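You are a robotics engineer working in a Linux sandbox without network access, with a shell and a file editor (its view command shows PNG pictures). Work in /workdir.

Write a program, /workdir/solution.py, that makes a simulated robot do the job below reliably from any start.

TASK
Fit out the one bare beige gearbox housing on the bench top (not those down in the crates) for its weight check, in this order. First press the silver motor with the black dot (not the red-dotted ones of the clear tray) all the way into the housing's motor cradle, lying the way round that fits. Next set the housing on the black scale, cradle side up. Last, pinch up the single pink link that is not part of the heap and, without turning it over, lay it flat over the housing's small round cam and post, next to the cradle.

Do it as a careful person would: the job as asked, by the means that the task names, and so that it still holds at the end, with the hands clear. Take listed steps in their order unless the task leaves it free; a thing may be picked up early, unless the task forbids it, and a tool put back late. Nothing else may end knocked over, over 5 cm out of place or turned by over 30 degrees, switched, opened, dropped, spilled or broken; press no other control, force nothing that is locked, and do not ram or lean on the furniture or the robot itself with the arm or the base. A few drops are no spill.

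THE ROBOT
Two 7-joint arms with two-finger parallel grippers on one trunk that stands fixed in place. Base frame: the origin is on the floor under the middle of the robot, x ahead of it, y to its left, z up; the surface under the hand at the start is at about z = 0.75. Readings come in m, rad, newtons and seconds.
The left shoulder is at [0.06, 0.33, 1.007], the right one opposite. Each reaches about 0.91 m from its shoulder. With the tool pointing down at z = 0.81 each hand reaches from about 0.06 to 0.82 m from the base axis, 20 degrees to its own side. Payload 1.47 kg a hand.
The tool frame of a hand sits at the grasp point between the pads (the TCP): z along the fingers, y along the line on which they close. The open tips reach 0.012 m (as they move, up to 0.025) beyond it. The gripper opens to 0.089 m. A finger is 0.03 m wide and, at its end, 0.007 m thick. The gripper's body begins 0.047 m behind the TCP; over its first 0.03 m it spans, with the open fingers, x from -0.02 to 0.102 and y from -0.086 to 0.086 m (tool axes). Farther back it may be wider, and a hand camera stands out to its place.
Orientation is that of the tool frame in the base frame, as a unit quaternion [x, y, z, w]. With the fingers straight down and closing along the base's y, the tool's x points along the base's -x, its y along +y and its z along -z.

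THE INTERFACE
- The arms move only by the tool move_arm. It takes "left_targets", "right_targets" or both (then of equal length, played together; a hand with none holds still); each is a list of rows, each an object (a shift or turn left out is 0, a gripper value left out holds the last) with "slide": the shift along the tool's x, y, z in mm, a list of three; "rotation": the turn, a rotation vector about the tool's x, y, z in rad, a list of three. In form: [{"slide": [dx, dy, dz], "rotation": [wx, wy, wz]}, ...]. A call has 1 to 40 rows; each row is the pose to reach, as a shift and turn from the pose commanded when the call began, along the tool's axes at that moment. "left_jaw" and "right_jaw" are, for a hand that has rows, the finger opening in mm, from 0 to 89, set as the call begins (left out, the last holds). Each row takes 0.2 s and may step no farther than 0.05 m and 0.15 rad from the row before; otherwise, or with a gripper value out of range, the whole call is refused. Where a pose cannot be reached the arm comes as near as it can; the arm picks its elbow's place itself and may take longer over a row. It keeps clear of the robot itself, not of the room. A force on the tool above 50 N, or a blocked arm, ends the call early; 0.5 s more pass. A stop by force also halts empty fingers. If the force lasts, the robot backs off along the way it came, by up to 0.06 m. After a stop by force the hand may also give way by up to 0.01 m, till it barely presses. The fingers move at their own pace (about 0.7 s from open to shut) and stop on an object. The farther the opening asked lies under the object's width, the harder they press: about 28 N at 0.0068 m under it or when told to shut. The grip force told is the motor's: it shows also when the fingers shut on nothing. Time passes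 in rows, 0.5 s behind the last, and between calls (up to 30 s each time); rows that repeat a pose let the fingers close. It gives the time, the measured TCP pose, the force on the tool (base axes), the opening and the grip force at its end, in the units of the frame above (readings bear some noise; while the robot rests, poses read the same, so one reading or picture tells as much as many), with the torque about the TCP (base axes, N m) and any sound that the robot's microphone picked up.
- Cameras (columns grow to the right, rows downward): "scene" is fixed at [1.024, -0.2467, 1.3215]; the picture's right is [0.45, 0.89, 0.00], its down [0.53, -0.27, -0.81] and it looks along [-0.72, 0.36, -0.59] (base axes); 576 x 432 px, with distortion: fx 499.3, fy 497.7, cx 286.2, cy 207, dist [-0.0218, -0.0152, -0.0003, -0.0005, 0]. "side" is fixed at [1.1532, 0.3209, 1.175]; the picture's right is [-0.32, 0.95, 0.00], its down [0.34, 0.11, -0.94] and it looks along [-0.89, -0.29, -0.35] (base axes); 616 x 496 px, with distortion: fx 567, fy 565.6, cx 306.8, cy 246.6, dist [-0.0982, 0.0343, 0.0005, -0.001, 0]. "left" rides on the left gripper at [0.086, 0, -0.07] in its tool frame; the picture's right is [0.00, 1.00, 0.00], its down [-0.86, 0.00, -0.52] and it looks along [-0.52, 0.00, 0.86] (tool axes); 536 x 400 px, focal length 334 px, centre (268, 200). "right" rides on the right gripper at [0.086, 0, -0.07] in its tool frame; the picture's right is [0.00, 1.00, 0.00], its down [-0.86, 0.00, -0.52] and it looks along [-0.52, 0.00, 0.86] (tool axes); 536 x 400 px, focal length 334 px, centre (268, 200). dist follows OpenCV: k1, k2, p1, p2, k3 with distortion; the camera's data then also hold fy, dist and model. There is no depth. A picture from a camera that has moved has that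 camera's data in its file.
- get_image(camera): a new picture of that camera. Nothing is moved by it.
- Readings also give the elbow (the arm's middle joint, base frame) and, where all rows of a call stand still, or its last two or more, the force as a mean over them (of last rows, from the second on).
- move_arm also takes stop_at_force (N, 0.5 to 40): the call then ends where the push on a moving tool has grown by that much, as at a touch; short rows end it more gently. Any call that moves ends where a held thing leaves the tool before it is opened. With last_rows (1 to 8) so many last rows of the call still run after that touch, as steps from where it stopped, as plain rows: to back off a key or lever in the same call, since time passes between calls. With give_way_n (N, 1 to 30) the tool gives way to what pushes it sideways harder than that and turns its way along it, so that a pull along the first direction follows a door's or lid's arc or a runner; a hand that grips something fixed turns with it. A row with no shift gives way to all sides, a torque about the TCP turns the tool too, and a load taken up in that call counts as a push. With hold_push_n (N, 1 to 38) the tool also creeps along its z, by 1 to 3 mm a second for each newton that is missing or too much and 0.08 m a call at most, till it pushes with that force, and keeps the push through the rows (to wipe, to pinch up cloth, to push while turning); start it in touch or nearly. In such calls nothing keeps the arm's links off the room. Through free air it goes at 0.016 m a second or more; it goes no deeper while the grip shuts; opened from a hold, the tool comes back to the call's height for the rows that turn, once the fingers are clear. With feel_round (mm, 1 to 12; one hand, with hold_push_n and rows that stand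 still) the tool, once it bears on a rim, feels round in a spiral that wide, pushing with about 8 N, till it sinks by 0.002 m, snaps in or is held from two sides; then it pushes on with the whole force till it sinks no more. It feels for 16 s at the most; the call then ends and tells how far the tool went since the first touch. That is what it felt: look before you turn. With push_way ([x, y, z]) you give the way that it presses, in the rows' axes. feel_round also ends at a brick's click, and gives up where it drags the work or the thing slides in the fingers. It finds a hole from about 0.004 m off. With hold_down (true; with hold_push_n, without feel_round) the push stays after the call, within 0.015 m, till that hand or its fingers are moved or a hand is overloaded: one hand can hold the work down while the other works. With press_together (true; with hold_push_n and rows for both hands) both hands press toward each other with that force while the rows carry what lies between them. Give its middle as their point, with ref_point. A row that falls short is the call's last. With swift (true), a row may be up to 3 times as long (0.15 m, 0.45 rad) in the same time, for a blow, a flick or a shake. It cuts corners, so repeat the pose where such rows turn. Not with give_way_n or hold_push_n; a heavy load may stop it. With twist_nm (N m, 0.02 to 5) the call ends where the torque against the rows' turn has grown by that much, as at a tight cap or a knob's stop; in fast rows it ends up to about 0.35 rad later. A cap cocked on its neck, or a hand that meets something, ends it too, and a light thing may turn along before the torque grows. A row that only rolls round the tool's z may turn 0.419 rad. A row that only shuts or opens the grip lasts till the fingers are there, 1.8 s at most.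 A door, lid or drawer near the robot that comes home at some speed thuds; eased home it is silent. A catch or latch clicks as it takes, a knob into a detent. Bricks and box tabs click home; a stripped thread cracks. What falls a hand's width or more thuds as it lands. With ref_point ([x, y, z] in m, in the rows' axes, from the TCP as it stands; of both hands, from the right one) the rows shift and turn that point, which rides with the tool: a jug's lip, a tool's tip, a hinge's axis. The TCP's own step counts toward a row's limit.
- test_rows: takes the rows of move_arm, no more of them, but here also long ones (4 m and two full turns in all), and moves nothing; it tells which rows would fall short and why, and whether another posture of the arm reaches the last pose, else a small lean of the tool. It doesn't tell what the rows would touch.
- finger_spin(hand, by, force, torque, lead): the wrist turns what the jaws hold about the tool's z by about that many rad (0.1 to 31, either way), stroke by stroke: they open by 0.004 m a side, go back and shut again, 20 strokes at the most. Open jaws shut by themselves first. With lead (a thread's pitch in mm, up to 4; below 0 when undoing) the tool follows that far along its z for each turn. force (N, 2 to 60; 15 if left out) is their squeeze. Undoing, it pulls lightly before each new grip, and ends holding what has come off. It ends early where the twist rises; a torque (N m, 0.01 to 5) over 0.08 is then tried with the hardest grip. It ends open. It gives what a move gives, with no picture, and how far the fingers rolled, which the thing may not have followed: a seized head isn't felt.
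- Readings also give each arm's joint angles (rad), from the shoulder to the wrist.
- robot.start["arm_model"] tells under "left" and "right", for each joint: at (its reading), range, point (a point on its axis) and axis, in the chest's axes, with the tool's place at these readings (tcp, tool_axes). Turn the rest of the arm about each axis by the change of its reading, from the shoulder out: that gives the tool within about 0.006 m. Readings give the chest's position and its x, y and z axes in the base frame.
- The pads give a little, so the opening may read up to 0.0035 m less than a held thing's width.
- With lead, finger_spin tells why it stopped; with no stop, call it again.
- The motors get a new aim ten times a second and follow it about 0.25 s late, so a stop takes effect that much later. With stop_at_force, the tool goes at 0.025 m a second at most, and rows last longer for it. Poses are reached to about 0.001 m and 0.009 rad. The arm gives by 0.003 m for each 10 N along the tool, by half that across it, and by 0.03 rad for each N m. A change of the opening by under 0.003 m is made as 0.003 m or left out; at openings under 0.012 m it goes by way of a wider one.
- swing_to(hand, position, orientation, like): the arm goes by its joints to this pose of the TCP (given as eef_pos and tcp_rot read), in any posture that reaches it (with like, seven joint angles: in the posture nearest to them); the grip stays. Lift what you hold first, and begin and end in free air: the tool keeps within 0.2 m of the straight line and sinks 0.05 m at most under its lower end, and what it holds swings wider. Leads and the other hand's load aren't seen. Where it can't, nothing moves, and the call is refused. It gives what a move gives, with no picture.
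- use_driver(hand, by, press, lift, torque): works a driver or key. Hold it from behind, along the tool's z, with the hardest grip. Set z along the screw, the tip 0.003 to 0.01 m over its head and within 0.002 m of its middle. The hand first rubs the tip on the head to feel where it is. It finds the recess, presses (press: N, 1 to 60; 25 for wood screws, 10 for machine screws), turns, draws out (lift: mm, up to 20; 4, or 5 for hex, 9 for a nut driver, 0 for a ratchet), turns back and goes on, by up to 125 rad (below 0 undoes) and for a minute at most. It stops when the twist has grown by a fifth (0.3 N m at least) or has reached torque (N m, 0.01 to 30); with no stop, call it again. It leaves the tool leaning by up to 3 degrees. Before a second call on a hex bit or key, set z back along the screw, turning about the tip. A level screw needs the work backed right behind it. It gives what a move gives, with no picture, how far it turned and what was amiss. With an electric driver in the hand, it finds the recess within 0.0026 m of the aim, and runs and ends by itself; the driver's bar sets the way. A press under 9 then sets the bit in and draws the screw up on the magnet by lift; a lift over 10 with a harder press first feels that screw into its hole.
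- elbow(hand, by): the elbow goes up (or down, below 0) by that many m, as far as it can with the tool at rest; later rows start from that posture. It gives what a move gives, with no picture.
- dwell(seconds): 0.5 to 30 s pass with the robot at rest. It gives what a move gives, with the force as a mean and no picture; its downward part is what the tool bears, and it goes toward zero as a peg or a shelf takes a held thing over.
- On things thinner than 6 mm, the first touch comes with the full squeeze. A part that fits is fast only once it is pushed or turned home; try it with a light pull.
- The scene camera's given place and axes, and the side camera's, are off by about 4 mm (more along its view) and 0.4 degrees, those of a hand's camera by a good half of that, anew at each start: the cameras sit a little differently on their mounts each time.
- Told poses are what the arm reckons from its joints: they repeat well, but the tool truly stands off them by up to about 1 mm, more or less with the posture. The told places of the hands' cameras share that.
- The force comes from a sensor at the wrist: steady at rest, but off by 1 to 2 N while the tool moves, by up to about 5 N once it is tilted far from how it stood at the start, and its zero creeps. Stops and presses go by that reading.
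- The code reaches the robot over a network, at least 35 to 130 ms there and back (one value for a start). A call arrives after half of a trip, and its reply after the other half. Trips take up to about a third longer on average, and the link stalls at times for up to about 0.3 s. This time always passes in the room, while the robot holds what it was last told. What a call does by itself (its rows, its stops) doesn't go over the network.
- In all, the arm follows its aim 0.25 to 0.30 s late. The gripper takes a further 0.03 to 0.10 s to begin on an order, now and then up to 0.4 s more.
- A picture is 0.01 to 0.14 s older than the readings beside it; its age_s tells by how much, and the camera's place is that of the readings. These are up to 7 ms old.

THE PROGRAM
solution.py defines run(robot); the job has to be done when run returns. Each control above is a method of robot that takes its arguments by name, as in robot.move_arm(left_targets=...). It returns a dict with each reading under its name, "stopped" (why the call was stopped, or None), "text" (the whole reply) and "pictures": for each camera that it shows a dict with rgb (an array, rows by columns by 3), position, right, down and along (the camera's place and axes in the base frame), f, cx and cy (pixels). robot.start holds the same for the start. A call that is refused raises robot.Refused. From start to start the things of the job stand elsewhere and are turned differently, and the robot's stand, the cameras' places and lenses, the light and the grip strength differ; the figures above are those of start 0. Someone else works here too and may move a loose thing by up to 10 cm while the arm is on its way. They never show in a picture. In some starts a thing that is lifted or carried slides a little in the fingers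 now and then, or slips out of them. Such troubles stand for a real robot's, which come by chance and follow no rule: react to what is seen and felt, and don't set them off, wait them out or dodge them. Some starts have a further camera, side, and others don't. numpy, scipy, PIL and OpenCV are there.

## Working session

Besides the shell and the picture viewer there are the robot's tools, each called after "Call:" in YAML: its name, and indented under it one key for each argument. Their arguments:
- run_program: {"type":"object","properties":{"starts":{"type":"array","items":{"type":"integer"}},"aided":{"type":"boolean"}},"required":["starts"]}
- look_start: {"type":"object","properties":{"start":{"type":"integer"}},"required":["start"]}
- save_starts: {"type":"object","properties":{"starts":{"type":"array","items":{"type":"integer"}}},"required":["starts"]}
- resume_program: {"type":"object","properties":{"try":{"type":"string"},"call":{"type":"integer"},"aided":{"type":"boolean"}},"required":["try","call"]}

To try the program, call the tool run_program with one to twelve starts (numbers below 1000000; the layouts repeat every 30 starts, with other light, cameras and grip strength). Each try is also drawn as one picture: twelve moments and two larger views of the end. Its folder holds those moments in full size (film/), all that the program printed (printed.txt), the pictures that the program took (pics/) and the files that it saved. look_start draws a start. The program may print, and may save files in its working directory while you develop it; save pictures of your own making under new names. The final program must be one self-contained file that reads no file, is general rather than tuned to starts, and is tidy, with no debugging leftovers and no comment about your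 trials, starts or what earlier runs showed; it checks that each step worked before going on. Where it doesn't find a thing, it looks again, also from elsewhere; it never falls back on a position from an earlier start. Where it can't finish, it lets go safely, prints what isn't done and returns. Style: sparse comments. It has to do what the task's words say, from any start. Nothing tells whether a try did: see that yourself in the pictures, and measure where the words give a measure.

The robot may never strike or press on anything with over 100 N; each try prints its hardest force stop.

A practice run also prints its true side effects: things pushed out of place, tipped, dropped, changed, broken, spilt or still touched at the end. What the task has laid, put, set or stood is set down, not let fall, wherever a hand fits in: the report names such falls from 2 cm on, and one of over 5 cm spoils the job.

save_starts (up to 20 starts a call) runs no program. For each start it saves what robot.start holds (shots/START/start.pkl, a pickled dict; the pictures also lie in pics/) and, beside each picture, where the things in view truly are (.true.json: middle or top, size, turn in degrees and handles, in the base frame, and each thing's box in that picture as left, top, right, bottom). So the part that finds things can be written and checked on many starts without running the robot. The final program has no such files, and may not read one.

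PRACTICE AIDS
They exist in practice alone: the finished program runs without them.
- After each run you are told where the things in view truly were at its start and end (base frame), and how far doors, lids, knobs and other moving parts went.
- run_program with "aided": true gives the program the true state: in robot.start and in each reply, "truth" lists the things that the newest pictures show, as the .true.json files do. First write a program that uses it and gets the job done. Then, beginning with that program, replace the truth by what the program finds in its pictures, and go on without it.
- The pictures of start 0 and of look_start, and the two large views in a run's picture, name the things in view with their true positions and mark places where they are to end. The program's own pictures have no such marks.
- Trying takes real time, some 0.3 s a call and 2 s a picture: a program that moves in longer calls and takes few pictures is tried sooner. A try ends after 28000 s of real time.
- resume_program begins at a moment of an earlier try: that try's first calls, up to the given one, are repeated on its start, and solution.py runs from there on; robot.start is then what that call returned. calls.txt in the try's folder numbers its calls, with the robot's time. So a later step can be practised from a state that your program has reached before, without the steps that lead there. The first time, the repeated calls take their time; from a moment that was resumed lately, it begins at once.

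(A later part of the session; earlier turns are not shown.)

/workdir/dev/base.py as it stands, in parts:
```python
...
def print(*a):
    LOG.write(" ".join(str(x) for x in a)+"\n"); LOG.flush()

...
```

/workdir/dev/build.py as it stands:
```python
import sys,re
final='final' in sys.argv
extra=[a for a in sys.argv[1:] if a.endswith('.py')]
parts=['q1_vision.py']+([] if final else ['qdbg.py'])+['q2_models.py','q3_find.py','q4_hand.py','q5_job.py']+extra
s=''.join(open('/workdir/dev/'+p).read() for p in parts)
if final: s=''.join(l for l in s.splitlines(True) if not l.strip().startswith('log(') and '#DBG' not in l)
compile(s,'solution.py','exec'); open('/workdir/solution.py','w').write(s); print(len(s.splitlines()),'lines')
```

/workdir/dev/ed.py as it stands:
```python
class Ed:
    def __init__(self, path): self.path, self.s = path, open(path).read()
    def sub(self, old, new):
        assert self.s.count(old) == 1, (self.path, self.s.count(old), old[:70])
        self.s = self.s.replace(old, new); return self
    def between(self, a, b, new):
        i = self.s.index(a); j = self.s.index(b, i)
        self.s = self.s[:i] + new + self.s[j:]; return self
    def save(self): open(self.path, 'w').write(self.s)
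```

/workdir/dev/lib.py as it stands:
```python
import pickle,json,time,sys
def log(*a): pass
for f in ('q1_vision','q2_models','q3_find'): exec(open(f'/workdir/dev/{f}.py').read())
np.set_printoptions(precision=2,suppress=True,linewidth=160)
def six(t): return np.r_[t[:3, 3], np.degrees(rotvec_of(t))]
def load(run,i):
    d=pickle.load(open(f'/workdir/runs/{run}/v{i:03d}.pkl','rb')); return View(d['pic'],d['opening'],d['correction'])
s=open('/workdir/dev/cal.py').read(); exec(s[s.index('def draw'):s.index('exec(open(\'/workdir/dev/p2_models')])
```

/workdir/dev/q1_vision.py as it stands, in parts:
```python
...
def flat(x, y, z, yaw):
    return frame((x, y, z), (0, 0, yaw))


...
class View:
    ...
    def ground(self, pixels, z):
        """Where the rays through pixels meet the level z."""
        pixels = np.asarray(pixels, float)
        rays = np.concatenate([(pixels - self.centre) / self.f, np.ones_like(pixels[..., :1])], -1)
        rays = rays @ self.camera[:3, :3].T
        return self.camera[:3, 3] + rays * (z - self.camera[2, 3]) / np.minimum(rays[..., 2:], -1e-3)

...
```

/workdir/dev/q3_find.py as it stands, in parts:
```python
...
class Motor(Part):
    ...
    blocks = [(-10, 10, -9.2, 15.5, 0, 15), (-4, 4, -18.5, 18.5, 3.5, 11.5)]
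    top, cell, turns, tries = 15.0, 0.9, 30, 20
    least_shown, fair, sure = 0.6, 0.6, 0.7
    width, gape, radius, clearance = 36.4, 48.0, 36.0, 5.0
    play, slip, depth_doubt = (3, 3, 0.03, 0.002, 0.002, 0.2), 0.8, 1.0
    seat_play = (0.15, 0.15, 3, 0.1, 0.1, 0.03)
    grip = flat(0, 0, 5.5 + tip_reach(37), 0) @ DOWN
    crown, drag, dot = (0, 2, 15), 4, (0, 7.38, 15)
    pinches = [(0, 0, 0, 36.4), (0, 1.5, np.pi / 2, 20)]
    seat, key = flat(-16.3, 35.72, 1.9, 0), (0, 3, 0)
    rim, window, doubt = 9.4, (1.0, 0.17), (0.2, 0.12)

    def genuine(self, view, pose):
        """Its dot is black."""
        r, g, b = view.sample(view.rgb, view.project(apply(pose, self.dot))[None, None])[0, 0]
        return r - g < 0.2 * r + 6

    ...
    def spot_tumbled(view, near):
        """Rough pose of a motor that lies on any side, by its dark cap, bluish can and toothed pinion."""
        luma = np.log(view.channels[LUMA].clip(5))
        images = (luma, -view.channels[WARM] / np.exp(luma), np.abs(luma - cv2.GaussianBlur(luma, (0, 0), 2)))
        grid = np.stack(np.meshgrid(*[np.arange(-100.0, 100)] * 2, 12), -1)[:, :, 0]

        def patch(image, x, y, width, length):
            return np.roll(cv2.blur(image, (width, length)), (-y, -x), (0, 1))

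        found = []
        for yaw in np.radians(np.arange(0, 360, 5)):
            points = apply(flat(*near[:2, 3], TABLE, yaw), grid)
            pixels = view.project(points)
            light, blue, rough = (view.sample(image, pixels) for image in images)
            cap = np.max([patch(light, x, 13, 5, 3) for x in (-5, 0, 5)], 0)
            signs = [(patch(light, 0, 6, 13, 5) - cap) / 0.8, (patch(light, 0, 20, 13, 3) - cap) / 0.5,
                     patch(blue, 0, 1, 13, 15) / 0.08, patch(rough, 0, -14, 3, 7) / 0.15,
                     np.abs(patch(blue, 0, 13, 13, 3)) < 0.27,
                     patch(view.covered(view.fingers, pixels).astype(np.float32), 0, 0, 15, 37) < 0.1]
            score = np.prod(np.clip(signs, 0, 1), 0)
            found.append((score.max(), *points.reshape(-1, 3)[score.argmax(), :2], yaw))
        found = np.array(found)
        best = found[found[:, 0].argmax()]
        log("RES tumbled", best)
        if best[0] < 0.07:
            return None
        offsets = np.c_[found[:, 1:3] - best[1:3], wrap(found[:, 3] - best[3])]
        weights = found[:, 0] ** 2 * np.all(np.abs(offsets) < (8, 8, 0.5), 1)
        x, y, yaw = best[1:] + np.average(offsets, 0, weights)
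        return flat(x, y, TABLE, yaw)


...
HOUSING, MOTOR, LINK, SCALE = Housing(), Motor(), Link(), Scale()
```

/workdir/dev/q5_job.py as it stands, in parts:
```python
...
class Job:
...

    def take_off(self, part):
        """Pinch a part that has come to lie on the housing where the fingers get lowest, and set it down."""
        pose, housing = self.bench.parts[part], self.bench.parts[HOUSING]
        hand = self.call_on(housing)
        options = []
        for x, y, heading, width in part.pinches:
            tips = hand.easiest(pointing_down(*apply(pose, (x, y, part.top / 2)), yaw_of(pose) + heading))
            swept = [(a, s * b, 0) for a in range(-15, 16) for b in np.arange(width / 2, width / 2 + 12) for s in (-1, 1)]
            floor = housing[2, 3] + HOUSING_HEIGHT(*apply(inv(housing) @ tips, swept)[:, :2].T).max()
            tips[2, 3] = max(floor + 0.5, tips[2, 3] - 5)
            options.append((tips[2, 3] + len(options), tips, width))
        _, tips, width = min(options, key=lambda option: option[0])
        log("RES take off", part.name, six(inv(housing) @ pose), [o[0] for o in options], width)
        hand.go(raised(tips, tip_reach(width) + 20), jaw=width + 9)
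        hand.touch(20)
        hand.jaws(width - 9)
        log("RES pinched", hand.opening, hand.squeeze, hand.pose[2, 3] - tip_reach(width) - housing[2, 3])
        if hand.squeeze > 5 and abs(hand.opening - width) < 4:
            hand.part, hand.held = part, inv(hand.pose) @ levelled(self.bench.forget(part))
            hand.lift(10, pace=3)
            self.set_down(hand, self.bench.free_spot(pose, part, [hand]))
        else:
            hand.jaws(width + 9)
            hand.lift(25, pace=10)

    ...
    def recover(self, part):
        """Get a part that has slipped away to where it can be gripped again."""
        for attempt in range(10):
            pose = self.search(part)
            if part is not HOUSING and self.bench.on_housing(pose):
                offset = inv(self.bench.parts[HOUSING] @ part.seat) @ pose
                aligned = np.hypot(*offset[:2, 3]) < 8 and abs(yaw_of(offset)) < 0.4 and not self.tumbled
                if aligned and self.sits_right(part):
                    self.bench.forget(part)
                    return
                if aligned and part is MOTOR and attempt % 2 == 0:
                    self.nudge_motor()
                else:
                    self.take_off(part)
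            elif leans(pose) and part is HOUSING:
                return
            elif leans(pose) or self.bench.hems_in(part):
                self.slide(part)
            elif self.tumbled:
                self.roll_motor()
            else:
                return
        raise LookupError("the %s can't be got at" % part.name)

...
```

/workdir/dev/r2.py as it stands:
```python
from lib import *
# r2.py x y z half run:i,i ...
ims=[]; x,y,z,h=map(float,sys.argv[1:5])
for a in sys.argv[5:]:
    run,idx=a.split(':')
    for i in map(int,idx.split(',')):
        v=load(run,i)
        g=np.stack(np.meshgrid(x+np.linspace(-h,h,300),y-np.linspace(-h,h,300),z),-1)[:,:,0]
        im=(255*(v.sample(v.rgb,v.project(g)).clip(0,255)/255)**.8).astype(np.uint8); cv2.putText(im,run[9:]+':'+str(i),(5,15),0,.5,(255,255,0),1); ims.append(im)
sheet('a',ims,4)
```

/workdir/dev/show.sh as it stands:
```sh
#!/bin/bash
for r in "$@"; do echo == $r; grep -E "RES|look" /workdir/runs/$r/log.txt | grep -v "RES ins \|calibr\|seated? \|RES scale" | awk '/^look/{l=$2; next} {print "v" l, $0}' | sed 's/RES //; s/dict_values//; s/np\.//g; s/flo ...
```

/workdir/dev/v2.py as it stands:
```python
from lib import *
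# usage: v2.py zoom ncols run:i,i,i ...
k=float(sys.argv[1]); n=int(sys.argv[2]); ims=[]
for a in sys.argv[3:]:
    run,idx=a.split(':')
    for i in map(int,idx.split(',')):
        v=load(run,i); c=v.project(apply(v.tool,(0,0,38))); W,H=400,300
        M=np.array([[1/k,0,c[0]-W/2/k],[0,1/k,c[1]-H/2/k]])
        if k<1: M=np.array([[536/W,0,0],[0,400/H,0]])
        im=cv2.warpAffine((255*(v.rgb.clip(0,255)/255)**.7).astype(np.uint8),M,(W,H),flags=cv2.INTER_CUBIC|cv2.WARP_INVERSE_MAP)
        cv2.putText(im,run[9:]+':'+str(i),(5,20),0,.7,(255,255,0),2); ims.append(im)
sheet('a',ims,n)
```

View /workdir/dev/a.png

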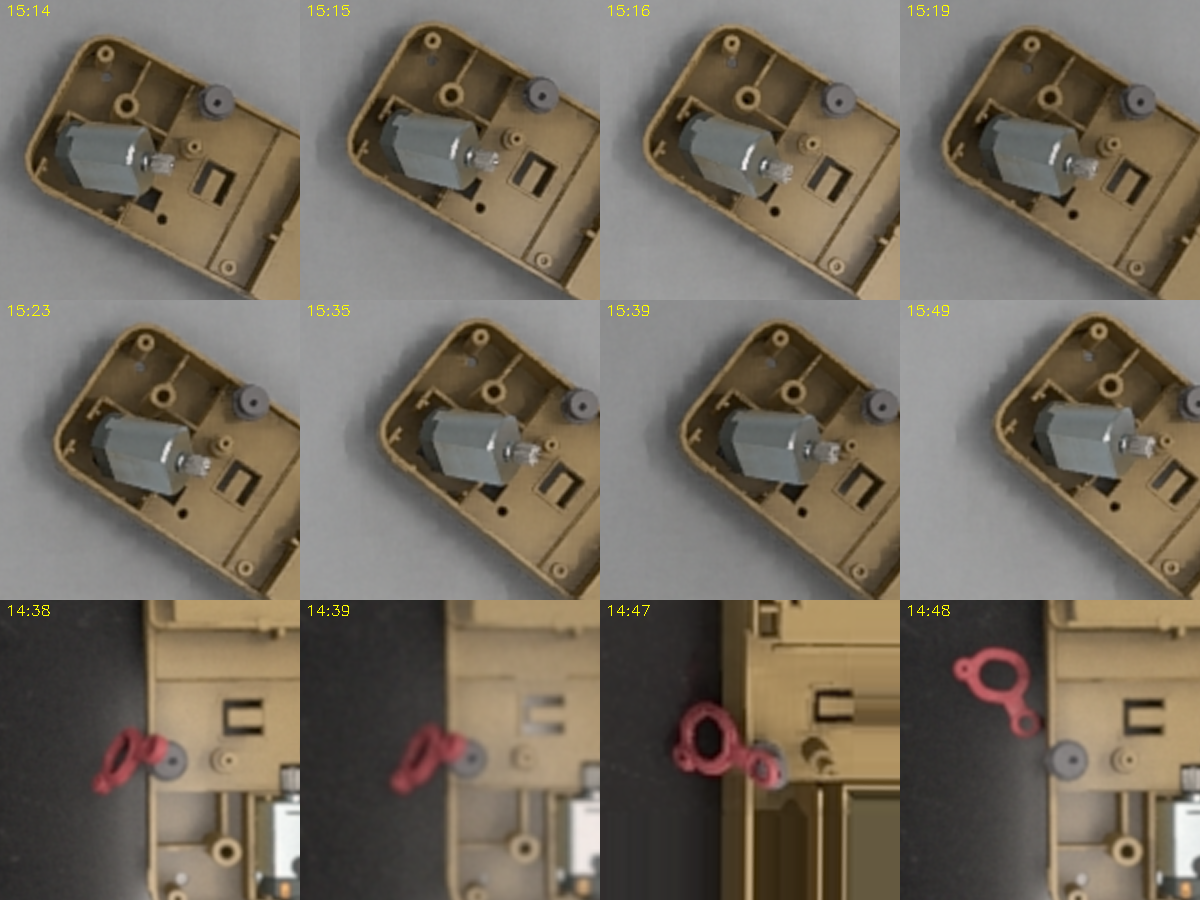

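```bash
cd /workdir/dev; python - <<'EOF'
from ed import Ed
e = Ed('q3_find.py')
e.sub('''            signs = [(patch(light, 0, 6, 13, 5) - cap) / 0.8, (patch(light, 0, 20, 13, 3) - cap) / 0.5,
''', '''            beyond = np.maximum(patch(light, 0, 20, 13, 3) - cap, -patch(blue, 0, 20, 13, 3))
            signs = [(patch(light, 0, 6, 13, 5) - cap) / 0.8, beyond / 0.5,
''').sub("best[0] < 0.07", "best[0] < 0.1").sub("np.arange(-100.0, 100)", "np.arange(-90.0, 90)")
e.sub("pinches = [(0, 0, 0, 36.4), (0, 1.5, np.pi / 2, 20)]", "pinches = [(0, 0, 0, 36.4), (0, -4, np.pi / 2, 20), (0, 8, np.pi / 2, 20)]")
e.save()
e = Ed('q5_job.py')
e.sub("def take_off(self, part):", "def take_off(self, part, attempt):").sub("self.take_off(part)", "self.take_off(part, attempt)")
e.sub("_, tips, width = min(options, key=lambda option: option[0])", "_, tips, width = sorted(options, key=lambda option: option[0])[attempt % len(options)]")
e.sub("hand.squeeze > 5 and abs(hand.opening - width) < 4", "hand.squeeze > 5")
e.save()
EOF
cat > r4.py <<'EOF'
from lib import *
S=[('026_start14',13,(416,160))]+[('024_start9',i,None) for i in (41,46,47)]+[('026_start13',i,None) for i in (14,15,6,39,54)]+[('026_start12',i,None) for i in (13,14)]+[('027_start15',i,(378,124)) for i in (14,15,16,17,19,20,23,24,27,28,32,36,40,44)]
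import lib; lib.log=lambda *a: print(a[1][:1],end=' ')
for run,i,c in S:
    v=load(run,i)
    if c is None: c=v.ground(v.centre,750)[:2]
    p=MOTOR.spot_tumbled(v,flat(*c,750,0)); print(run,i,None if p is None else six(p))
EOF
python r4.py; cat > f.py <<'EOF'
FAULT_TABLE = {15: [("motor", 12), ("housing", 135), ("link", 20)], 16: [("motor", 17), ("housing", 110), ("link", 6)], 17: [("motor", 6), ("link", 95)], 18: [("motor", 20), ("housing", 150), ("link", 85)]}
EOF
python build.py f.py x4.py
```

```text
[0.37] 026_start14 13 [395.57 154.45 750.     0.     0.   114.39]
[0.01] 024_start9 41 None
[0.15] 024_start9 46 [421.48 199.81 750.     0.     0.   -39.82]
[0.] 024_start9 47 None
[0.21] 026_start13 14 [431.65 184.76 750.     0.     0.   -39.6 ]
[0.24] 026_start13 15 [448.96 144.37 750.     0.     0.   -42.22]
[0.03] 026_start13 6 None
[0.06] 026_start13 39 None
[0.22] 026_start13 54 [ 602.4  -110.32  750.      0.      0.     19.43]
[0.18] 026_start12 13 [385.7   82.62 750.     0.     0.    96.9 ]
[0.27] 026_start12 14 [335.62  46.09 750.     0.     0.   119.96]
[0.47] 027_start15 14 [364.66 122.91 750.     0.     0.    97.05]
[0.42] 027_start15 15 [372.46 124.55 750.     0.     0.    87.93]
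[0.05] 027_start15 16 None
[0.] 027_start15 17 None
[0.28] 027_start15 19 [372.8  124.39 750.     0.     0.    97.65]
[0.06] 027_start15 20 None
[0.29] 027_start15 23 [376.87 124.18 750.     0.     0.   100.04]
[0.] 027_start15 24 None
[0.2] 027_start15 27 [376.98 122.85 750.     0.     0.    88.37]
[0.01] 027_start15 28 None
[0.] 027_start15 32 None
[0.] 027_start15 36 None
[0.04] 027_start15 40 None
[0.] 027_start15 44 None
1365 lines
```

Call:
run_program:
  starts: [15,16,17,18]
  aided: true

```text
start 15: the program ran to its end; ended at 509 s after 295 calls; force stops 0; side effects: link tipped; picture: runs/028_start15/film.png
truly, at the start (base frame, m): bare housing middle [0.402, 0.115, 0.761], turned 63.0 degrees; parts scale pan top [0.627, -0.12, 0.768], turned 90.0 degrees; crank link middle [0.385, -0.104, 0.752], turned -23.0 degrees; cam and post top [0.395, 0.135, 0.765], turned 63.0 degrees; reject dish middle [0.59, 0.085, 0.762], turned 90.0 degrees; marker pen middle [0.66, 0.08, 0.759], turned 102.0 degrees; black-dotted motor middle [0.493, 0.03, 0.757], turned 90.0 degrees; toy motor middle [0.775, 0.131, 0.772], turned 92.0 degrees; motor cover middle [0.732, 0.5, 0.756], turned 165.0 degrees; parts scale middle [0.645, -0.12, 0.759], turned 90.0 degrees; toy motor middle [0.775, 0.106, 0.772], turned 91.0 degrees; toy motor middle [0.817, 0.157, 0.772], turned 90.0 degrees; toy motor middle [0.818, 0.132, 0.772], turned 92.0 degrees; toy motor middle [0.776, 0.081, 0.772], turned 92.0 degrees; toy motor middle [0.859, 0.183, 0.772], turned 90.0 degrees; toy motor middle [0.818, 0.107, 0.772], turned 91.0 degrees
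truly, at the end (base frame, m): bare housing middle [0.628, -0.119, 0.779], turned -180.0 degrees; parts scale pan top [0.627, -0.12, 0.768], turned 90.0 degrees; crank link middle [0.56, -0.123, 0.769], turned -85.0 degrees; cam and post top [0.613, -0.135, 0.783], turned -180.0 degrees; black-dotted motor middle [0.644, -0.155, 0.777], turned -180.0 degrees; parts scale middle [0.645, -0.12, 0.759], turned 90.0 degrees; parts scale tare button middle [0.731, -0.065, 0.769], slid to -0.0 (shut 0.0, open 0.002); rubber stamp middle [0.7, -0.27, 0.789], turned -180.0 degrees; reject dish middle [0.59, 0.085, 0.762], turned 90.0 degrees; marker pen middle [0.66, 0.08, 0.759], turned 102.0 degrees; piece counter middle [0.8, -0.035, 0.759], turned 90.0 degrees; count key middle [0.818, -0.044, 0.768], slid to -0.0 (shut 0.0, open 0.002); contact arm middle [0.856, -0.15, 0.826], turned to 100.0 degrees (shut -4.0, open 100.0); toy motor middle [0.777, 0.056, 0.772], turned 91.0 degrees; zero key middle [0.818, -0.02, 0.768], slid to -0.0 (shut 0.0, open 0.002); ink pad middle [0.625, -0.375, 0.758], turned 90.0 degrees
truly, parts that move: parts scale tare button slides from 0 (shut) to 2 (open) mm: -0 at the start, -0 to -0 on the way, -0 at the end; contact arm turns from -4 (shut) to 100 (open) degrees: 100 at the start, 100 to 100 on the way, 100 at the end; count key slides from 0 (shut) to 2 (open) mm: -0 at the start, -0 to -0 on the way, -0 at the end; zero key slides from 0 (shut) to 2 (open) mm: -0 at the start, -0 to -0 on the way, -0 at the end
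Trying again: the motor left the fingers
Trying again: the housing left the fingers
Trying again: the link left the fingers
Giving up: the link can't be got at
Not done: lay the link over the cam and post

start 16: the program ran to its end; ended at 191 s after 102 calls; force stops 0; side effects: none; picture: runs/028_start16/film.png
truly, at the start (base frame, m): bare housing middle [0.318, 0.12, 0.761], turned 56.0 degrees; parts scale pan top [0.577, -0.17, 0.768], turned 90.0 degrees; crank link middle [0.395, -0.132, 0.752], turned -164.0 degrees; cam and post top [0.313, 0.141, 0.765], turned 56.0 degrees; parts scale middle [0.595, -0.17, 0.759], turned 90.0 degrees; rubber stamp middle [0.65, -0.32, 0.789], turned -180.0 degrees; reject dish middle [0.54, 0.035, 0.762], turned 90.0 degrees; ink pad middle [0.575, -0.425, 0.758], turned 90.0 degrees; black-dotted motor middle [0.443, -0.02, 0.757], turned 90.0 degrees; marker pen middle [0.61, 0.03, 0.759], turned 102.0 degrees; parts scale tare button middle [0.681, -0.115, 0.769], slid to -0.0 (shut 0.0, open 0.002); contact arm middle [0.806, -0.2, 0.826], turned to 100.0 degrees (shut -4.0, open 100.0); toy motor middle [0.725, 0.082, 0.772], turned 92.0 degrees; toy motor middle [0.725, 0.056, 0.772], turned 91.0 degrees; toy motor middle [0.726, 0.032, 0.772], turned 93.0 degrees; toy motor middle [0.727, 0.007, 0.772], turned 92.0 degrees
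truly, at the end (base frame, m): bare housing middle [0.327, 0.139, 0.761], turned 39.0 degrees; parts scale pan top [0.577, -0.17, 0.768], turned 90.0 degrees; crank link middle [0.395, -0.132, 0.752], turned -164.0 degrees; cam and post top [0.329, 0.16, 0.765], turned 39.0 degrees; black-dotted motor middle [0.335, 0.244, 0.757], turned -17.0 degrees; reject dish middle [0.54, 0.035, 0.762], turned 90.0 degrees; ink pad middle [0.575, -0.425, 0.758], turned 90.0 degrees; marker pen middle [0.61, 0.03, 0.759], turned 102.0 degrees; rubber stamp middle [0.65, -0.32, 0.789], turned -180.0 degrees; motor cover middle [0.682, 0.451, 0.756], turned 165.0 degrees; parts scale middle [0.595, -0.17, 0.759], turned 90.0 degrees; toy motor middle [0.725, 0.082, 0.772], turned 92.0 degrees; toy motor middle [0.725, 0.056, 0.772], turned 91.0 degrees; screw tray middle [0.615, 0.575, 0.758], turned 93.0 degrees; toy motor middle [0.726, 0.032, 0.772], turned 93.0 degrees
truly, parts that move: parts scale tare button slides from 0 (shut) to 2 (open) mm: -0 at the start, -0 to -0 on the way, -0 at the end; contact arm turns from -4 (shut) to 100 (open) degrees: 100 at the start, 100 to 100 on the way, 100 at the end; count key slides from 0 (shut) to 2 (open) mm: -0 at the start, -0 to -0 on the way, -0 at the end; zero key slides from 0 (shut) to 2 (open) mm: -0 at the start, -0 to -0 on the way, -0 at the end
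Trying again: the motor left the fingers
Giving up: row 1 steps farther than a row can; nothing moved
Not done: press the motor into its cradle
Not done: set the housing on the scale
Not done: lay the link over the cam and post

start 17: the program ran to its end; ended at 569 s after 306 calls; force stops 0; side effects: link tipped; picture: runs/028_start17/film.png
truly, at the start (base frame, m): bare housing middle [0.303, 0.168, 0.761], turned -141.0 degrees; parts scale pan top [0.577, -0.12, 0.768], turned 90.0 degrees; crank link middle [0.361, -0.042, 0.752], turned -57.0 degrees; cam and post top [0.301, 0.146, 0.765], turned -141.0 degrees; parts scale middle [0.595, -0.12, 0.759], turned 90.0 degrees; black-dotted motor middle [0.443, 0.03, 0.757], turned 90.0 degrees; reject dish middle [0.54, 0.085, 0.762], turned 90.0 degrees; marker pen middle [0.61, 0.08, 0.759], turned 102.0 degrees; parts scale tare button middle [0.681, -0.065, 0.769], slid to -0.0 (shut 0.0, open 0.002); rubber stamp middle [0.65, -0.27, 0.789], turned -180.0 degrees; toy motor middle [0.725, 0.132, 0.772], turned 92.0 degrees; toy motor middle [0.725, 0.106, 0.772], turned 91.0 degrees; toy motor middle [0.726, 0.082, 0.772], turned 93.0 degrees; toy motor middle [0.767, 0.158, 0.772], turned 91.0 degrees; toy motor middle [0.727, 0.057, 0.772], turned 92.0 degrees; toy motor middle [0.768, 0.133, 0.772], turned 92.0 degrees
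truly, at the end (base frame, m): bare housing middle [0.577, -0.12, 0.779], turned -180.0 degrees; parts scale pan top [0.577, -0.12, 0.768], turned 90.0 degrees; crank link middle [0.45, -0.111, 0.751], turned -97.0 degrees; cam and post top [0.562, -0.136, 0.783], turned -180.0 degrees; black-dotted motor middle [0.592, -0.156, 0.777], turned -180.0 degrees; parts scale middle [0.595, -0.12, 0.759], turned 90.0 degrees; reject dish middle [0.54, 0.085, 0.762], turned 90.0 degrees; parts scale tare button middle [0.681, -0.065, 0.769], slid to -0.0 (shut 0.0, open 0.002); rubber stamp middle [0.65, -0.27, 0.789], turned -180.0 degrees; marker pen middle [0.61, 0.08, 0.759], turned 102.0 degrees; ink pad middle [0.575, -0.375, 0.758], turned 90.0 degrees; piece counter middle [0.75, -0.035, 0.759], turned 90.0 degrees; toy motor middle [0.727, 0.057, 0.772], turned 92.0 degrees; count key middle [0.768, -0.044, 0.768], slid to -0.0 (shut 0.0, open 0.002); zero key middle [0.768, -0.02, 0.768], slid to -0.0 (shut 0.0, open 0.002); toy motor middle [0.726, 0.082, 0.772], turned 93.0 degrees
truly, parts that move: parts scale tare button slides from 0 (shut) to 2 (open) mm: -0 at the start, -0 to -0 on the way, -0 at the end; contact arm turns from -4 (shut) to 100 (open) degrees: 100 at the start, 100 to 100 on the way, 100 at the end; count key slides from 0 (shut) to 2 (open) mm: -0 at the start, -0 to -0 on the way, -0 at the end; zero key slides from 0 (shut) to 2 (open) mm: -0 at the start, -0 to -0 on the way, -0 at the end
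Trying again: the motor left the fingers
Trying again: the link left the fingers
Giving up: the link can't be got at
Not done: lay the link over the cam and post

start 18: the program ran to its end; ended at 587 s after 330 calls; force stops 0; side effects: link tipped; picture: runs/028_start18/film.png
truly, at the start (base frame, m): bare housing middle [0.369, 0.133, 0.761], turned 39.0 degrees; parts scale pan top [0.627, -0.12, 0.768], turned 90.0 degrees; crank link middle [0.445, -0.087, 0.752], turned -11.0 degrees; cam and post top [0.371, 0.154, 0.765], turned 39.0 degrees; reject dish middle [0.59, 0.085, 0.762], turned 90.0 degrees; black-dotted motor middle [0.493, 0.03, 0.757], turned 90.0 degrees; parts scale middle [0.645, -0.12, 0.759], turned 90.0 degrees; marker pen middle [0.66, 0.08, 0.759], turned 102.0 degrees; rubber stamp middle [0.7, -0.27, 0.789], turned -180.0 degrees; parts scale tare button middle [0.731, -0.065, 0.769], slid to -0.0 (shut 0.0, open 0.002); ink pad middle [0.625, -0.375, 0.758], turned 90.0 degrees; toy motor middle [0.775, 0.132, 0.772], turned 92.0 degrees; toy motor middle [0.775, 0.107, 0.772], turned 91.0 degrees; toy motor middle [0.776, 0.082, 0.772], turned 93.0 degrees; motor cover middle [0.732, 0.501, 0.756], turned 165.0 degrees; toy motor middle [0.817, 0.158, 0.772], turned 91.0 degrees
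truly, at the end (base frame, m): bare housing middle [0.64, -0.118, 0.779], turned 180.0 degrees; parts scale pan top [0.638, -0.12, 0.768], turned 89.0 degrees; crank link middle [0.494, -0.103, 0.751], turned -110.0 degrees; cam and post top [0.625, -0.134, 0.783], turned 180.0 degrees; black-dotted motor middle [0.655, -0.154, 0.777], turned -180.0 degrees; parts scale middle [0.656, -0.12, 0.759], turned 89.0 degrees; reject dish middle [0.59, 0.088, 0.762], turned 89.0 degrees; parts scale tare button middle [0.743, -0.067, 0.769], slid to -0.0 (shut 0.0, open 0.002); marker pen middle [0.66, 0.08, 0.759], turned 102.0 degrees; rubber stamp middle [0.7, -0.27, 0.789], turned -180.0 degrees; ink pad middle [0.625, -0.375, 0.758], turned 90.0 degrees; toy motor middle [0.777, 0.057, 0.772], turned 92.0 degrees; piece counter middle [0.804, -0.035, 0.759], turned 93.0 degrees; count key middle [0.822, -0.043, 0.768], slid to -0.0 (shut 0.0, open 0.002); toy motor middle [0.776, 0.082, 0.772], turned 93.0 degrees; zero key middle [0.821, -0.019, 0.768], slid to -0.0 (shut 0.0, open 0.002)
truly, parts that move: parts scale tare button slides from 0 (shut) to 2 (open) mm: -0 at the start, -0 to -0 on the way, -0 at the end; contact arm turns from -4 (shut) to 100 (open) degrees: 100 at the start, 100 to 100 on the way, 100 at the end; count key slides from 0 (shut) to 2 (open) mm: -0 at the start, -0 to -0 on the way, -0 at the end; zero key slides from 0 (shut) to 2 (open) mm: -0 at the start, -0 to -0 on the way, -0 at the end
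Trying again: the motor left the fingers
Trying again: the housing shifted in the fingers
Trying again: the housing shifted in the fingers
Trying again: the housing left the fingers
Trying again: the link left the fingers
Giving up: the link can't be got at
Not done: lay the link over the cam and post
```

```bash
cd /workdir/dev; ./show.sh 028_start15 028_start16 028_start17 028_start18 | grep -v "inspect\|picked"
```

```text
== 028_start15
v6 found housing [402.33 114.05 750. 0. 0. 62.65] 0.00
v8 found motor [493.2 28.5 750. 0. 0. 89.88] 0.00
v12 FAULT ('motor', 12) [-10.15 -7.06 22.06 -0.07 0.07 0.88]
v13 TROUBLE the motor left the fingers
v14 found motor [367.95 109.41 755.3 -36.01 28.78 43.39] 44.93
v14 take off motor [-20.52 28.15 5.6 -15.44 42.34 -15.98] [(769.7412388864168), (769.1912396493562), (771.7412388864168)] 20
v14 pinched 19.90 23.10 20.01
v15 found motor [349.35 69.15 750. 0. 0. 39.97] 0.00
v42 FAULT ('housing', 135) [109.04 -78.71 9.83 0.25 -0.08 -48.69]
v43 TROUBLE the housing left the fingers
v44 found housing [515.21 -34.97 758.72 -25.59 9.28 138.73] 20.94
v52 found link [ 385.36 -105.73 750. 0. 0. -22.59] 0.00
v57 FAULT ('link', 20) [18.67 -5.15 10.77 -0.06 0.14 9.58]
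v58 TROUBLE the link left the fingers
v60 found link [ 585.69 -122.96 785.45 3.89 -33.05 -79.89] 30.57
v60 slide link [ 585.69 -122.96 785.45 3.89 -33.05 -79.89] [-28.42 1.45 -0. ]
v63 found link [ 584.14 -125.43 784.05 16.2 -32.17 -82.88] 32.85
v63 slide link [ 584.14 -125.43 784.05 16.2 -32.17 -82.88] [-26.56 -0.89 -0. ]
v65 found link [ 583.45 -122.1 784.15 0.44 29.27 -76.92] 27.07
v65 slide link [ 583.45 -122.1 784.15 0.44 29.27 -76.92] [-25.74 0.16 -0. ]
v67 found link [ 583.56 -121.73 784.13 -0.24 28.9 -77.26] 26.71
v67 slide link [ 583.56 -121.73 784.13 -0.24 28.9 -77.26] [-25.87 -0.42 -0. ]
v69 found link [ 583.69 -121.66 783.14 -1.28 29.8 -77. ] 27.58
v69 slide link [ 583.69 -121.66 783.14 -1.28 29.8 -77. ] [-26.03 -0.52 -0. ]
v71 found link [ 584.84 -121.72 772.98 -1.24 24.67 -78.14] 22.80
v71 slide link [ 584.84 -121.72 772.98 -1.24 24.67 -78.14] [-27.41 -0.42 -0. ]
v74 found link [ 561.57 -127.18 784.65 13.83 -29.98 -82.07] 30.18
v74 slide link [ 561.57 -127.18 784.65 13.83 -29.98 -82.07] [27.99 15.89 0. ]
v76 found link [ 561.52 -123.97 785.82 4.5 -34.48 -79.62] 31.95
v76 slide link [ 561.52 -123.97 785.82 4.5 -34.48 -79.62] [27.54 17.72 0. ]
v78 found link [ 560.78 -123.21 784.49 -5.01 31.87 -77.13] 29.81
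v78 slide link [ 560.78 -123.21 784.49 -5.01 31.87 -77.13] [22.97 17.87 0. ]
v80 found link [ 560.63 -123.16 784.13 -3.94 30.83 -77.51] 28.70
v80 slide link [ 560.63 -123.16 784.13 -3.94 30.83 -77.51] [23.32 17.54 0. ]
== 028_start16
v6 found housing [318.38 120.94 750. 0. 0. 55.64] 0.00
v8 found motor [443.39 -18.75 750. 0. 0. 90.11] 0.00
v12 FAULT ('motor', 17) [ -3.57 -16.67 22.59 0.06 0.05 2.42]
v13 TROUBLE the motor left the fingers
v14 found motor [284.22 122.93 750.85 -43.76 5.57 58.84] 42.08
v15 nudged 36.30 0.00 14.23
v16 tumbled [ 0.05 277.88 125.89 1.13]
v17 tumbled [ 0.08 277.66 125.57 1.05]
v18 tumbled [ 0.01 366.09 139.04 5.15]
v19 found motor [283.88 127.08 757.77 -23.53 -21.3 69.69] 29.76
v20 take off motor [-13.25 26.9 8.23 -29.08 -7.3 15.19] [(767.9690311855678), (770.5190304226284), (771.5190304226284)] 20
v20 pinched 20.10 18.70 20.54
v21 tumbled [ 0.07 328.8 208.27 0.96]
v22 tumbled [ 0.06 329.62 207.7 0.96]
v23 tumbled [ 0.17 329.12 207.68 0.79]
v23 found motor [328.65 208.09 750. 0. 0. 50.33] 0.00
v23 roll 36.30 23.20
== 028_start17
v6 found housing [ 338.43 130.65 750. -0. -0. -136.87] 0.00
v8 found motor [441.73 31.02 750. 0. 0. 89.93] 0.00
v12 FAULT ('motor', 6) [ 0.34 5.26 23.2 -0.06 0.14 -4.2 ]
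v13 TROUBLE the motor left the fingers
v14 found motor [ 373.07 118.96 749.3 0. 0. -134.26] 0.00
v15 nudged 36.50 0.60 14.25
v16 found motor [ 373.76 118.2 750.43 0. -0. -134.72] 0.00
v17 take off motor [-16.57 32.99 1.2 0.1 -0.01 1.89] [(763.2813349859392), (770.3313342229998), (771.3313342229998)] 20
v17 pinched 10.90 0.00 22.72
v18 found motor [ 375.13 111.29 751.21 0. -0. -136.88] 0.00
v19 nudged 35.80 0.20 14.22
v20 found motor [ 373.92 113.83 750.77 0. -0. -136.25] 0.00
v21 take off motor [-16.48 33.03 1.3 0.08 -0.01 2.28] [(763.514535594384), (770.5645348314446), (771.5645348314446)] 36.40
v21 pinched 29.40 17.70 14.61
v22 found motor [ 407.87 145.89 750. -0. -0. -136.98] 0.00
v24 found housing [ 334.36 133.67 750. -0. -0. -138.79] 0.00
v48 found link [359.32 -40.84 750. 0. 0. -56.59] 0.00
v51 FAULT ('link', 95) [ 92.12 -22.25 -9.82 -0.15 0.12 49.15]
v52 TROUBLE the link left the fingers
v54 found link [ 462.52 -109.52 769.73 0.98 34.22 -84.51] 31.11
v54 slide link [ 462.52 -109.52 769.73 0.98 34.22 -84.51] [-15.01 -0.96 -0. ]
v56 found link [ 462.19 -109.15 769.88 1.04 32.83 -83.62] 29.92
v56 slide link [ 462.19 -109.15 769.88 1.04 32.83 -83.62] [-14.59 -1.72 -0. ]
v58 found link [ 462.01 -108.89 769.3 0.36 33.08 -83.86] 30.12
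v58 slide link [ 462.01 -108.89 769.3 0.36 33.08 -83.86] [-14.34 -2.28 -0. ]
v60 found link [ 461.78 -109.03 771.12 1.32 33.29 -83.38] 30.37
v60 slide link [ 461.78 -109.03 771.12 1.32 33.29 -83.38] [-14.08 -2.01 -0. ]
v62 found link [ 463.08 -109.04 754.92 -3.16 26.74 -86.23] 24.41
v62 slide link [ 463.08 -109.04 754.92 -3.16 26.74 -86.23] [-15.66 -1.86 -0. ]
v64 found link [ 449.33 -111.03 770.69 0.53 33.62 -88.02] 30.32
v64 slide link [ 449.33 -111.03 770.69 0.53 33.62 -88.02] [29.89 12.3 0. ]
v66 found link [ 449.32 -110.82 770.07 0.04 33.74 -87.47] 30.46
v66 slide link [ 449.32 -110.82 770.07 0.04 33.74 -87.47] [29.78 12.35 0. ]
v68 found link [ 449.39 -110.86 770. 1.41 32.04 -88.14] 28.91
v68 slide link [ 449.39 -110.86 770. 1.41 32.04 -88.14] [29.88 11.93 0. ]
v70 found link [ 449.36 -110.88 770.75 -0.25 34.39 -87.53] 31.03
v70 slide link [ 449.36 -110.88 770.75 -0.25 34.39 -87.53] [29.73 12.44 0. ]
v72 found link [ 449.34 -110.8 770.2 0.04 34.33 -87.69] 30.97
v72 slide link [ 449.34 -110.8 770.2 0.04 34.33 -87.69] [29.8 12.23 0. ]
== 028_start18
v6 found housing [369.63 133.85 750. 0. 0. 39.26] 0.00
v8 found motor [492.26 31.64 750. 0. 0. 89.58] 0.00
v11 FAULT ('motor', 20) [ 1.77 -20.27 22.01 -0.23 0.23 3.56]
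v12 TROUBLE the motor left the fingers
v13 found motor [347.76 131.01 761.03 -0. -0. 42.46] 0.00
v13 take off motor [-18.26 11.3 12.59 -0.02 -0.02 3.28] [(763.5279476011846), (767.9278903152598), (768.9278903152598)] 36.40
v13 pinched 36.80 19.80 16.20
v14 found motor [307.41 109.57 750. 0. 0. 42.75] 0.00
v31 TROUBLE the housing shifted in the fingers
v33 found housing [426.28 70.85 750. 0. 0. 73.18] 0.00
v38 TROUBLE the housing shifted in the fingers
v40 found housing [477.14 11.47 750. 0. 0. 101.65] 0.00
v44 FAULT ('housing', 150) [113.14 -97.96 9.55 -0.27 -0.35 -57.97]
v45 TROUBLE the housing left the fingers
v46 found housing [512.5 -10.61 750. 0. 0. 118.55] 0.00
v46 slide housing [512.5 -10.61 750. 0. 0. 118.55] [-34.92 33.7 0. ]
v47 found housing [479.33 24.36 750. 0. 0. 119.43] 0.00
v56 found link [444.19 -85.29 750. 0. 0. -11.1 ] 0.00
v59 FAULT ('link', 85) [ 82.46 -21.15 -10.05 -0.05 0.1 79.21]
v60 TROUBLE the link left the fingers
v62 found link [ 515.15 -103.71 772.4 -6.62 -37.34 -104.68] 32.67
v62 slide link [ 515.15 -103.71 772.4 -6.62 -37.34 -104.68] [-20.52 2.88 -0. ]
v64 found link [ 514.18 -101.77 753.98 3.7 28.19 -105.31] 24.52
v64 slide link [ 514.18 -101.77 753.98 3.7 28.19 -105.31] [-19.42 -0.4 -0. ]
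v66 found link [ 495. -100.93 770.39 5.51 36.26 -102.08] 31.85
v66 slide link [ 495. -100.93 770.39 5.51 36.26 -102.08] [29.77 2.43 0. ]
v68 found link [ 495.16 -101.17 754.38 2.21 29.55 -104.6 ] 25.60
v68 slide link [ 495.16 -101.17 754.38 2.21 29.55 -104.6 ] [29.7 1.49 0. ]
v70 found link [ 519.05 -100.33 770.65 9.31 34.86 -98.98] 31.61
v70 slide link [ 519.05 -100.33 770.65 9.31 34.86 -98.98] [-25.23 -2.63 -0. ]
v72 found link [ 520.08 -100.21 770.32 9.9 33.98 -99.68] 30.95
v72 slide link [ 520.08 -100.21 770.32 9.9 33.98 -99.68] [-26.46 -2.78 -0. ]
v74 found link [ 521.67 -100.2 754.13 3.01 28.3 -103.3 ] 24.68
v74 slide link [ 521.67 -100.2 754.13 3.01 28.3 -103.3 ] [-28.38 -2.74 -0. ]
v76 found link [ 493.97 -102.52 770.22 3.83 37.24 -100.23] 32.67
v76 slide link [ 493.97 -102.52 770.22 3.83 37.24 -100.23] [30.84 5.45 0. ]
v78 found link [ 493.61 -102.69 769.6 5.85 36.04 -100.08] 31.88
v78 slide link [ 493.61 -102.69 769.6 5.85 36.04 -100.08] [31.29 5.53 0. ]
v80 found link [ 493.8 -102.45 770.83 5.18 35.16 -100.1 ] 31.05
v80 slide link [ 493.8 -102.45 770.83 5.18 35.16 -100.1 ] [31.07 5.26 0. ]
```

```bash
cd /workdir/dev; grep -A14 "RES roll" ../runs/028_start16/log.txt | cut -c1-170; grep -A32 "picked housing" ../runs/028_start18/log.txt | head -75 | grep -v "spot\|seated" | cut -c1-150; python r2.py 329 208 760 45 028_start16:21,22,23; cp a.png b.png;  python r2.py 462 -109 751 30 028_start17:53,54; python -c "
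import cv2,numpy as np
a,b=cv2.imread('a.png'),cv2.imread('b.png'); cv2.imwrite('b.png',np.hstack([b[:,:900],a[:,:300]]))";  python v2.py 0.5 3 028_start18:30,31,38; python -c "
import cv2,numpy as np
a,b=cv2.imread('a.png'),cv2.imread('b.png'); cv2.imwrite('a.png',np.vstack([b,a]))"
```

```text
RES roll 36.30 23.20
step left [339.5 223.4 796.3] 26 jaw None 36.30 23.30 0.20 
step left [349.3 240.2 784.3] -17 jaw None 36.30 23.50 -0.10 
step left [331.8 244.2 787.1] -18 jaw None 36.30 23.60 -0.70 
step left [332.1 244.7 778.6] -18 jaw None 36.30 23.40 0.20 stopped in row 8 (left hand): the force on the tool changed by as much as was asked; the c
step left [332.1 244.7 778.6] -18 jaw 48.00 47.50 0.10 -0.50 
step left [332.2 244.1 803.8] -18 jaw None 47.50 0.00 -0.80 
step left [332.1 244.1 803.8] -18 jaw None 47.50 0.00 -0.70 
step left [332.1 244.2 803.7] -18 jaw None 47.50 0.10 -0.70 
RES picked housing 51.90 19.80 [-0.07  0.94 -0.46  0.06  0.04 -0.43] 0.82
step right [433.7  62.9 787.1] -16 jaw None 51.90 19.30 0.50 
look 31 right
hold [-1.    2.3  -2.73 -1.38  2.92  1.72] 0.14
RES TROUBLE the housing shifted in the fingers
step right [433.9  64.3 786.9] -16 jaw None 51.90 19.60 1.90 
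look 32 right
hold [-0.41  0.2   0.17 -3.79 -0.39  0.54] 0.13
step right [433.5  64.2 786.9] -16 jaw None 51.90 19.50 0.70 stopped in row 2 (right hand): the force on the tool changed by as much as was asked; the
step right [433.6  64.3 787. ] -16 jaw 68.00 68.00 0.20 -0.50 
step right [433.7  64.3 817.8] -16 jaw None 68.00 0.10 -0.30 
step right [434.5  64.  873.8] -16 jaw None 68.00 0.00 -0.60 
step right [ 329.8 -430.2  949.9] 0 jaw None 68.00 0.00 -0.30 
step left [375.6  69.5 874.2] 0 jaw 89 88.80 0.00 0.30 
step left [375.1  70.1 866.2] 0 jaw 89 88.80 0.00 0.10 
look 33 left
RES found housing [426.28  70.85 750.     0.     0.    73.18] 0.00
step left [375.   70.1 875.1] 0 jaw None 88.80 0.00 -0.20 
step left [432.3  65.9 874.9] -17 jaw 68.00 68.00 0.00 -0.20 
step left [431.8  65.4 802.5] -17 jaw 68.00 68.00 0.20 0.10 
look 34 left
follow housing [426.14  70.56 748.73   0.04  -0.    73.14] 0.74
RES inspect [426.14  70.56 748.73   0.04  -0.    73.14] dict_values([np.True_, np.False_, False])
step left [431.2  66.1 875.1] -17 jaw None 68.00 0.10 -0.20 
step left [331.5 429.4 949.8] 0 jaw None 68.00 0.20 -0.10 
step right [ 589.3 -119.4  964.2] 0 jaw 89 88.80 0.10 0.10 
look 35 right
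RES scale [ 626.52 -119.41  750.09    0.02    0.02    0.01]
step right [431.6  63.7 876.2] -17 jaw 68.00 68.00 0.20 -0.20 
--
RES picked housing 51.90 18.80 [-0.16  0.66 -0.86  0.06  0.02  0.12] 0.79
step right [487.4   8.  802. ] 14 jaw None 51.90 18.70 -0.70 
look 38 right
hold [-1.18  0.44 -1.2   4.23  5.94 -0.19] 0.19
RES TROUBLE the housing shifted in the fingers
step right [486.9   8.6 786.9] 14 jaw None 51.90 19.70 -0.20 
look 39 right
hold [ 0.59 -0.46 -1.14  1.5  -1.54  0.51] 0.15
step right [487.1   9.1 786.9] 14 jaw None 51.90 19.00 -0.20 stopped in row 3 (right hand): the force on the tool changed by as much as was asked; the
step right [487.1   9.1 786.9] 14 jaw 68.00 68.00 0.10 -0.20 
step right [486.7   8.6 817.1] 14 jaw None 68.00 0.00 -0.30 
step right [486.2   8.3 874.1] 14 jaw None 68.00 0.10 -0.60 
step right [ 330.7 -429.9  949.5] 0 jaw None 68.00 0.10 -0.30 
step left [427.1  10.  875. ] 0 jaw 89 88.80 0.00 0.10 
step left [427.    9.6 865.5] 0 jaw 89 88.80 0.00 -0.10 
look 40 left
RES found housing [477.14  11.47 750.     0.     0.   101.65] 0.00
step left [427.   10.  875.1] 0 jaw None 88.80 0.00 -0.10 
step left [484.3   8.2 874.8] 12 jaw 68.00 68.00 0.10 0.00 
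step left [484.5  10.4 802.7] 12 jaw 68.00 68.00 0.10 0.20 
look 41 left
follow housing [477.09  11.59 748.91   0.09   0.08 101.61] 0.81
RES inspect [477.09  11.59 748.91   0.09   0.08 101.61] dict_values([np.True_, np.False_, False])
step left [484.8  11.4 875.5] 12 jaw None 68.00 0.10 -0.20 
step left [331.2 430.2 949.6] 0 jaw None 68.00 0.10 0.10 
step right [ 588.2 -118.9  964.4] 0 jaw 89 88.80 0.00 0.20 
look 42 right
RES scale [ 626.13 -119.48  750.06    0.01   -0.02   -0.06]
step right [483.6   9.6 875.2] 12 jaw 68.00 68.00 0.10 -0.10 
--
RES picked housing 51.90 18.90 [-0.16  0.61 -0.37  0.11 -0.02  0.18] 0.80
step right [521.3 -20.2 803.7] 32 jaw None 51.90 19.10 -0.60 
RES FAULT ('housing', 150) [113.14 -97.96   9.55  -0.27  -0.35 -57.97]
step right [521.3 -20.2 803.7] 32 jaw 60.00 60.30 0.10 -0.30 
look 45 right
hold [  2.13   3.8   -4.96  -5.41 -13.1   -2.25] 0.08
RES TROUBLE the housing left the fingers
```

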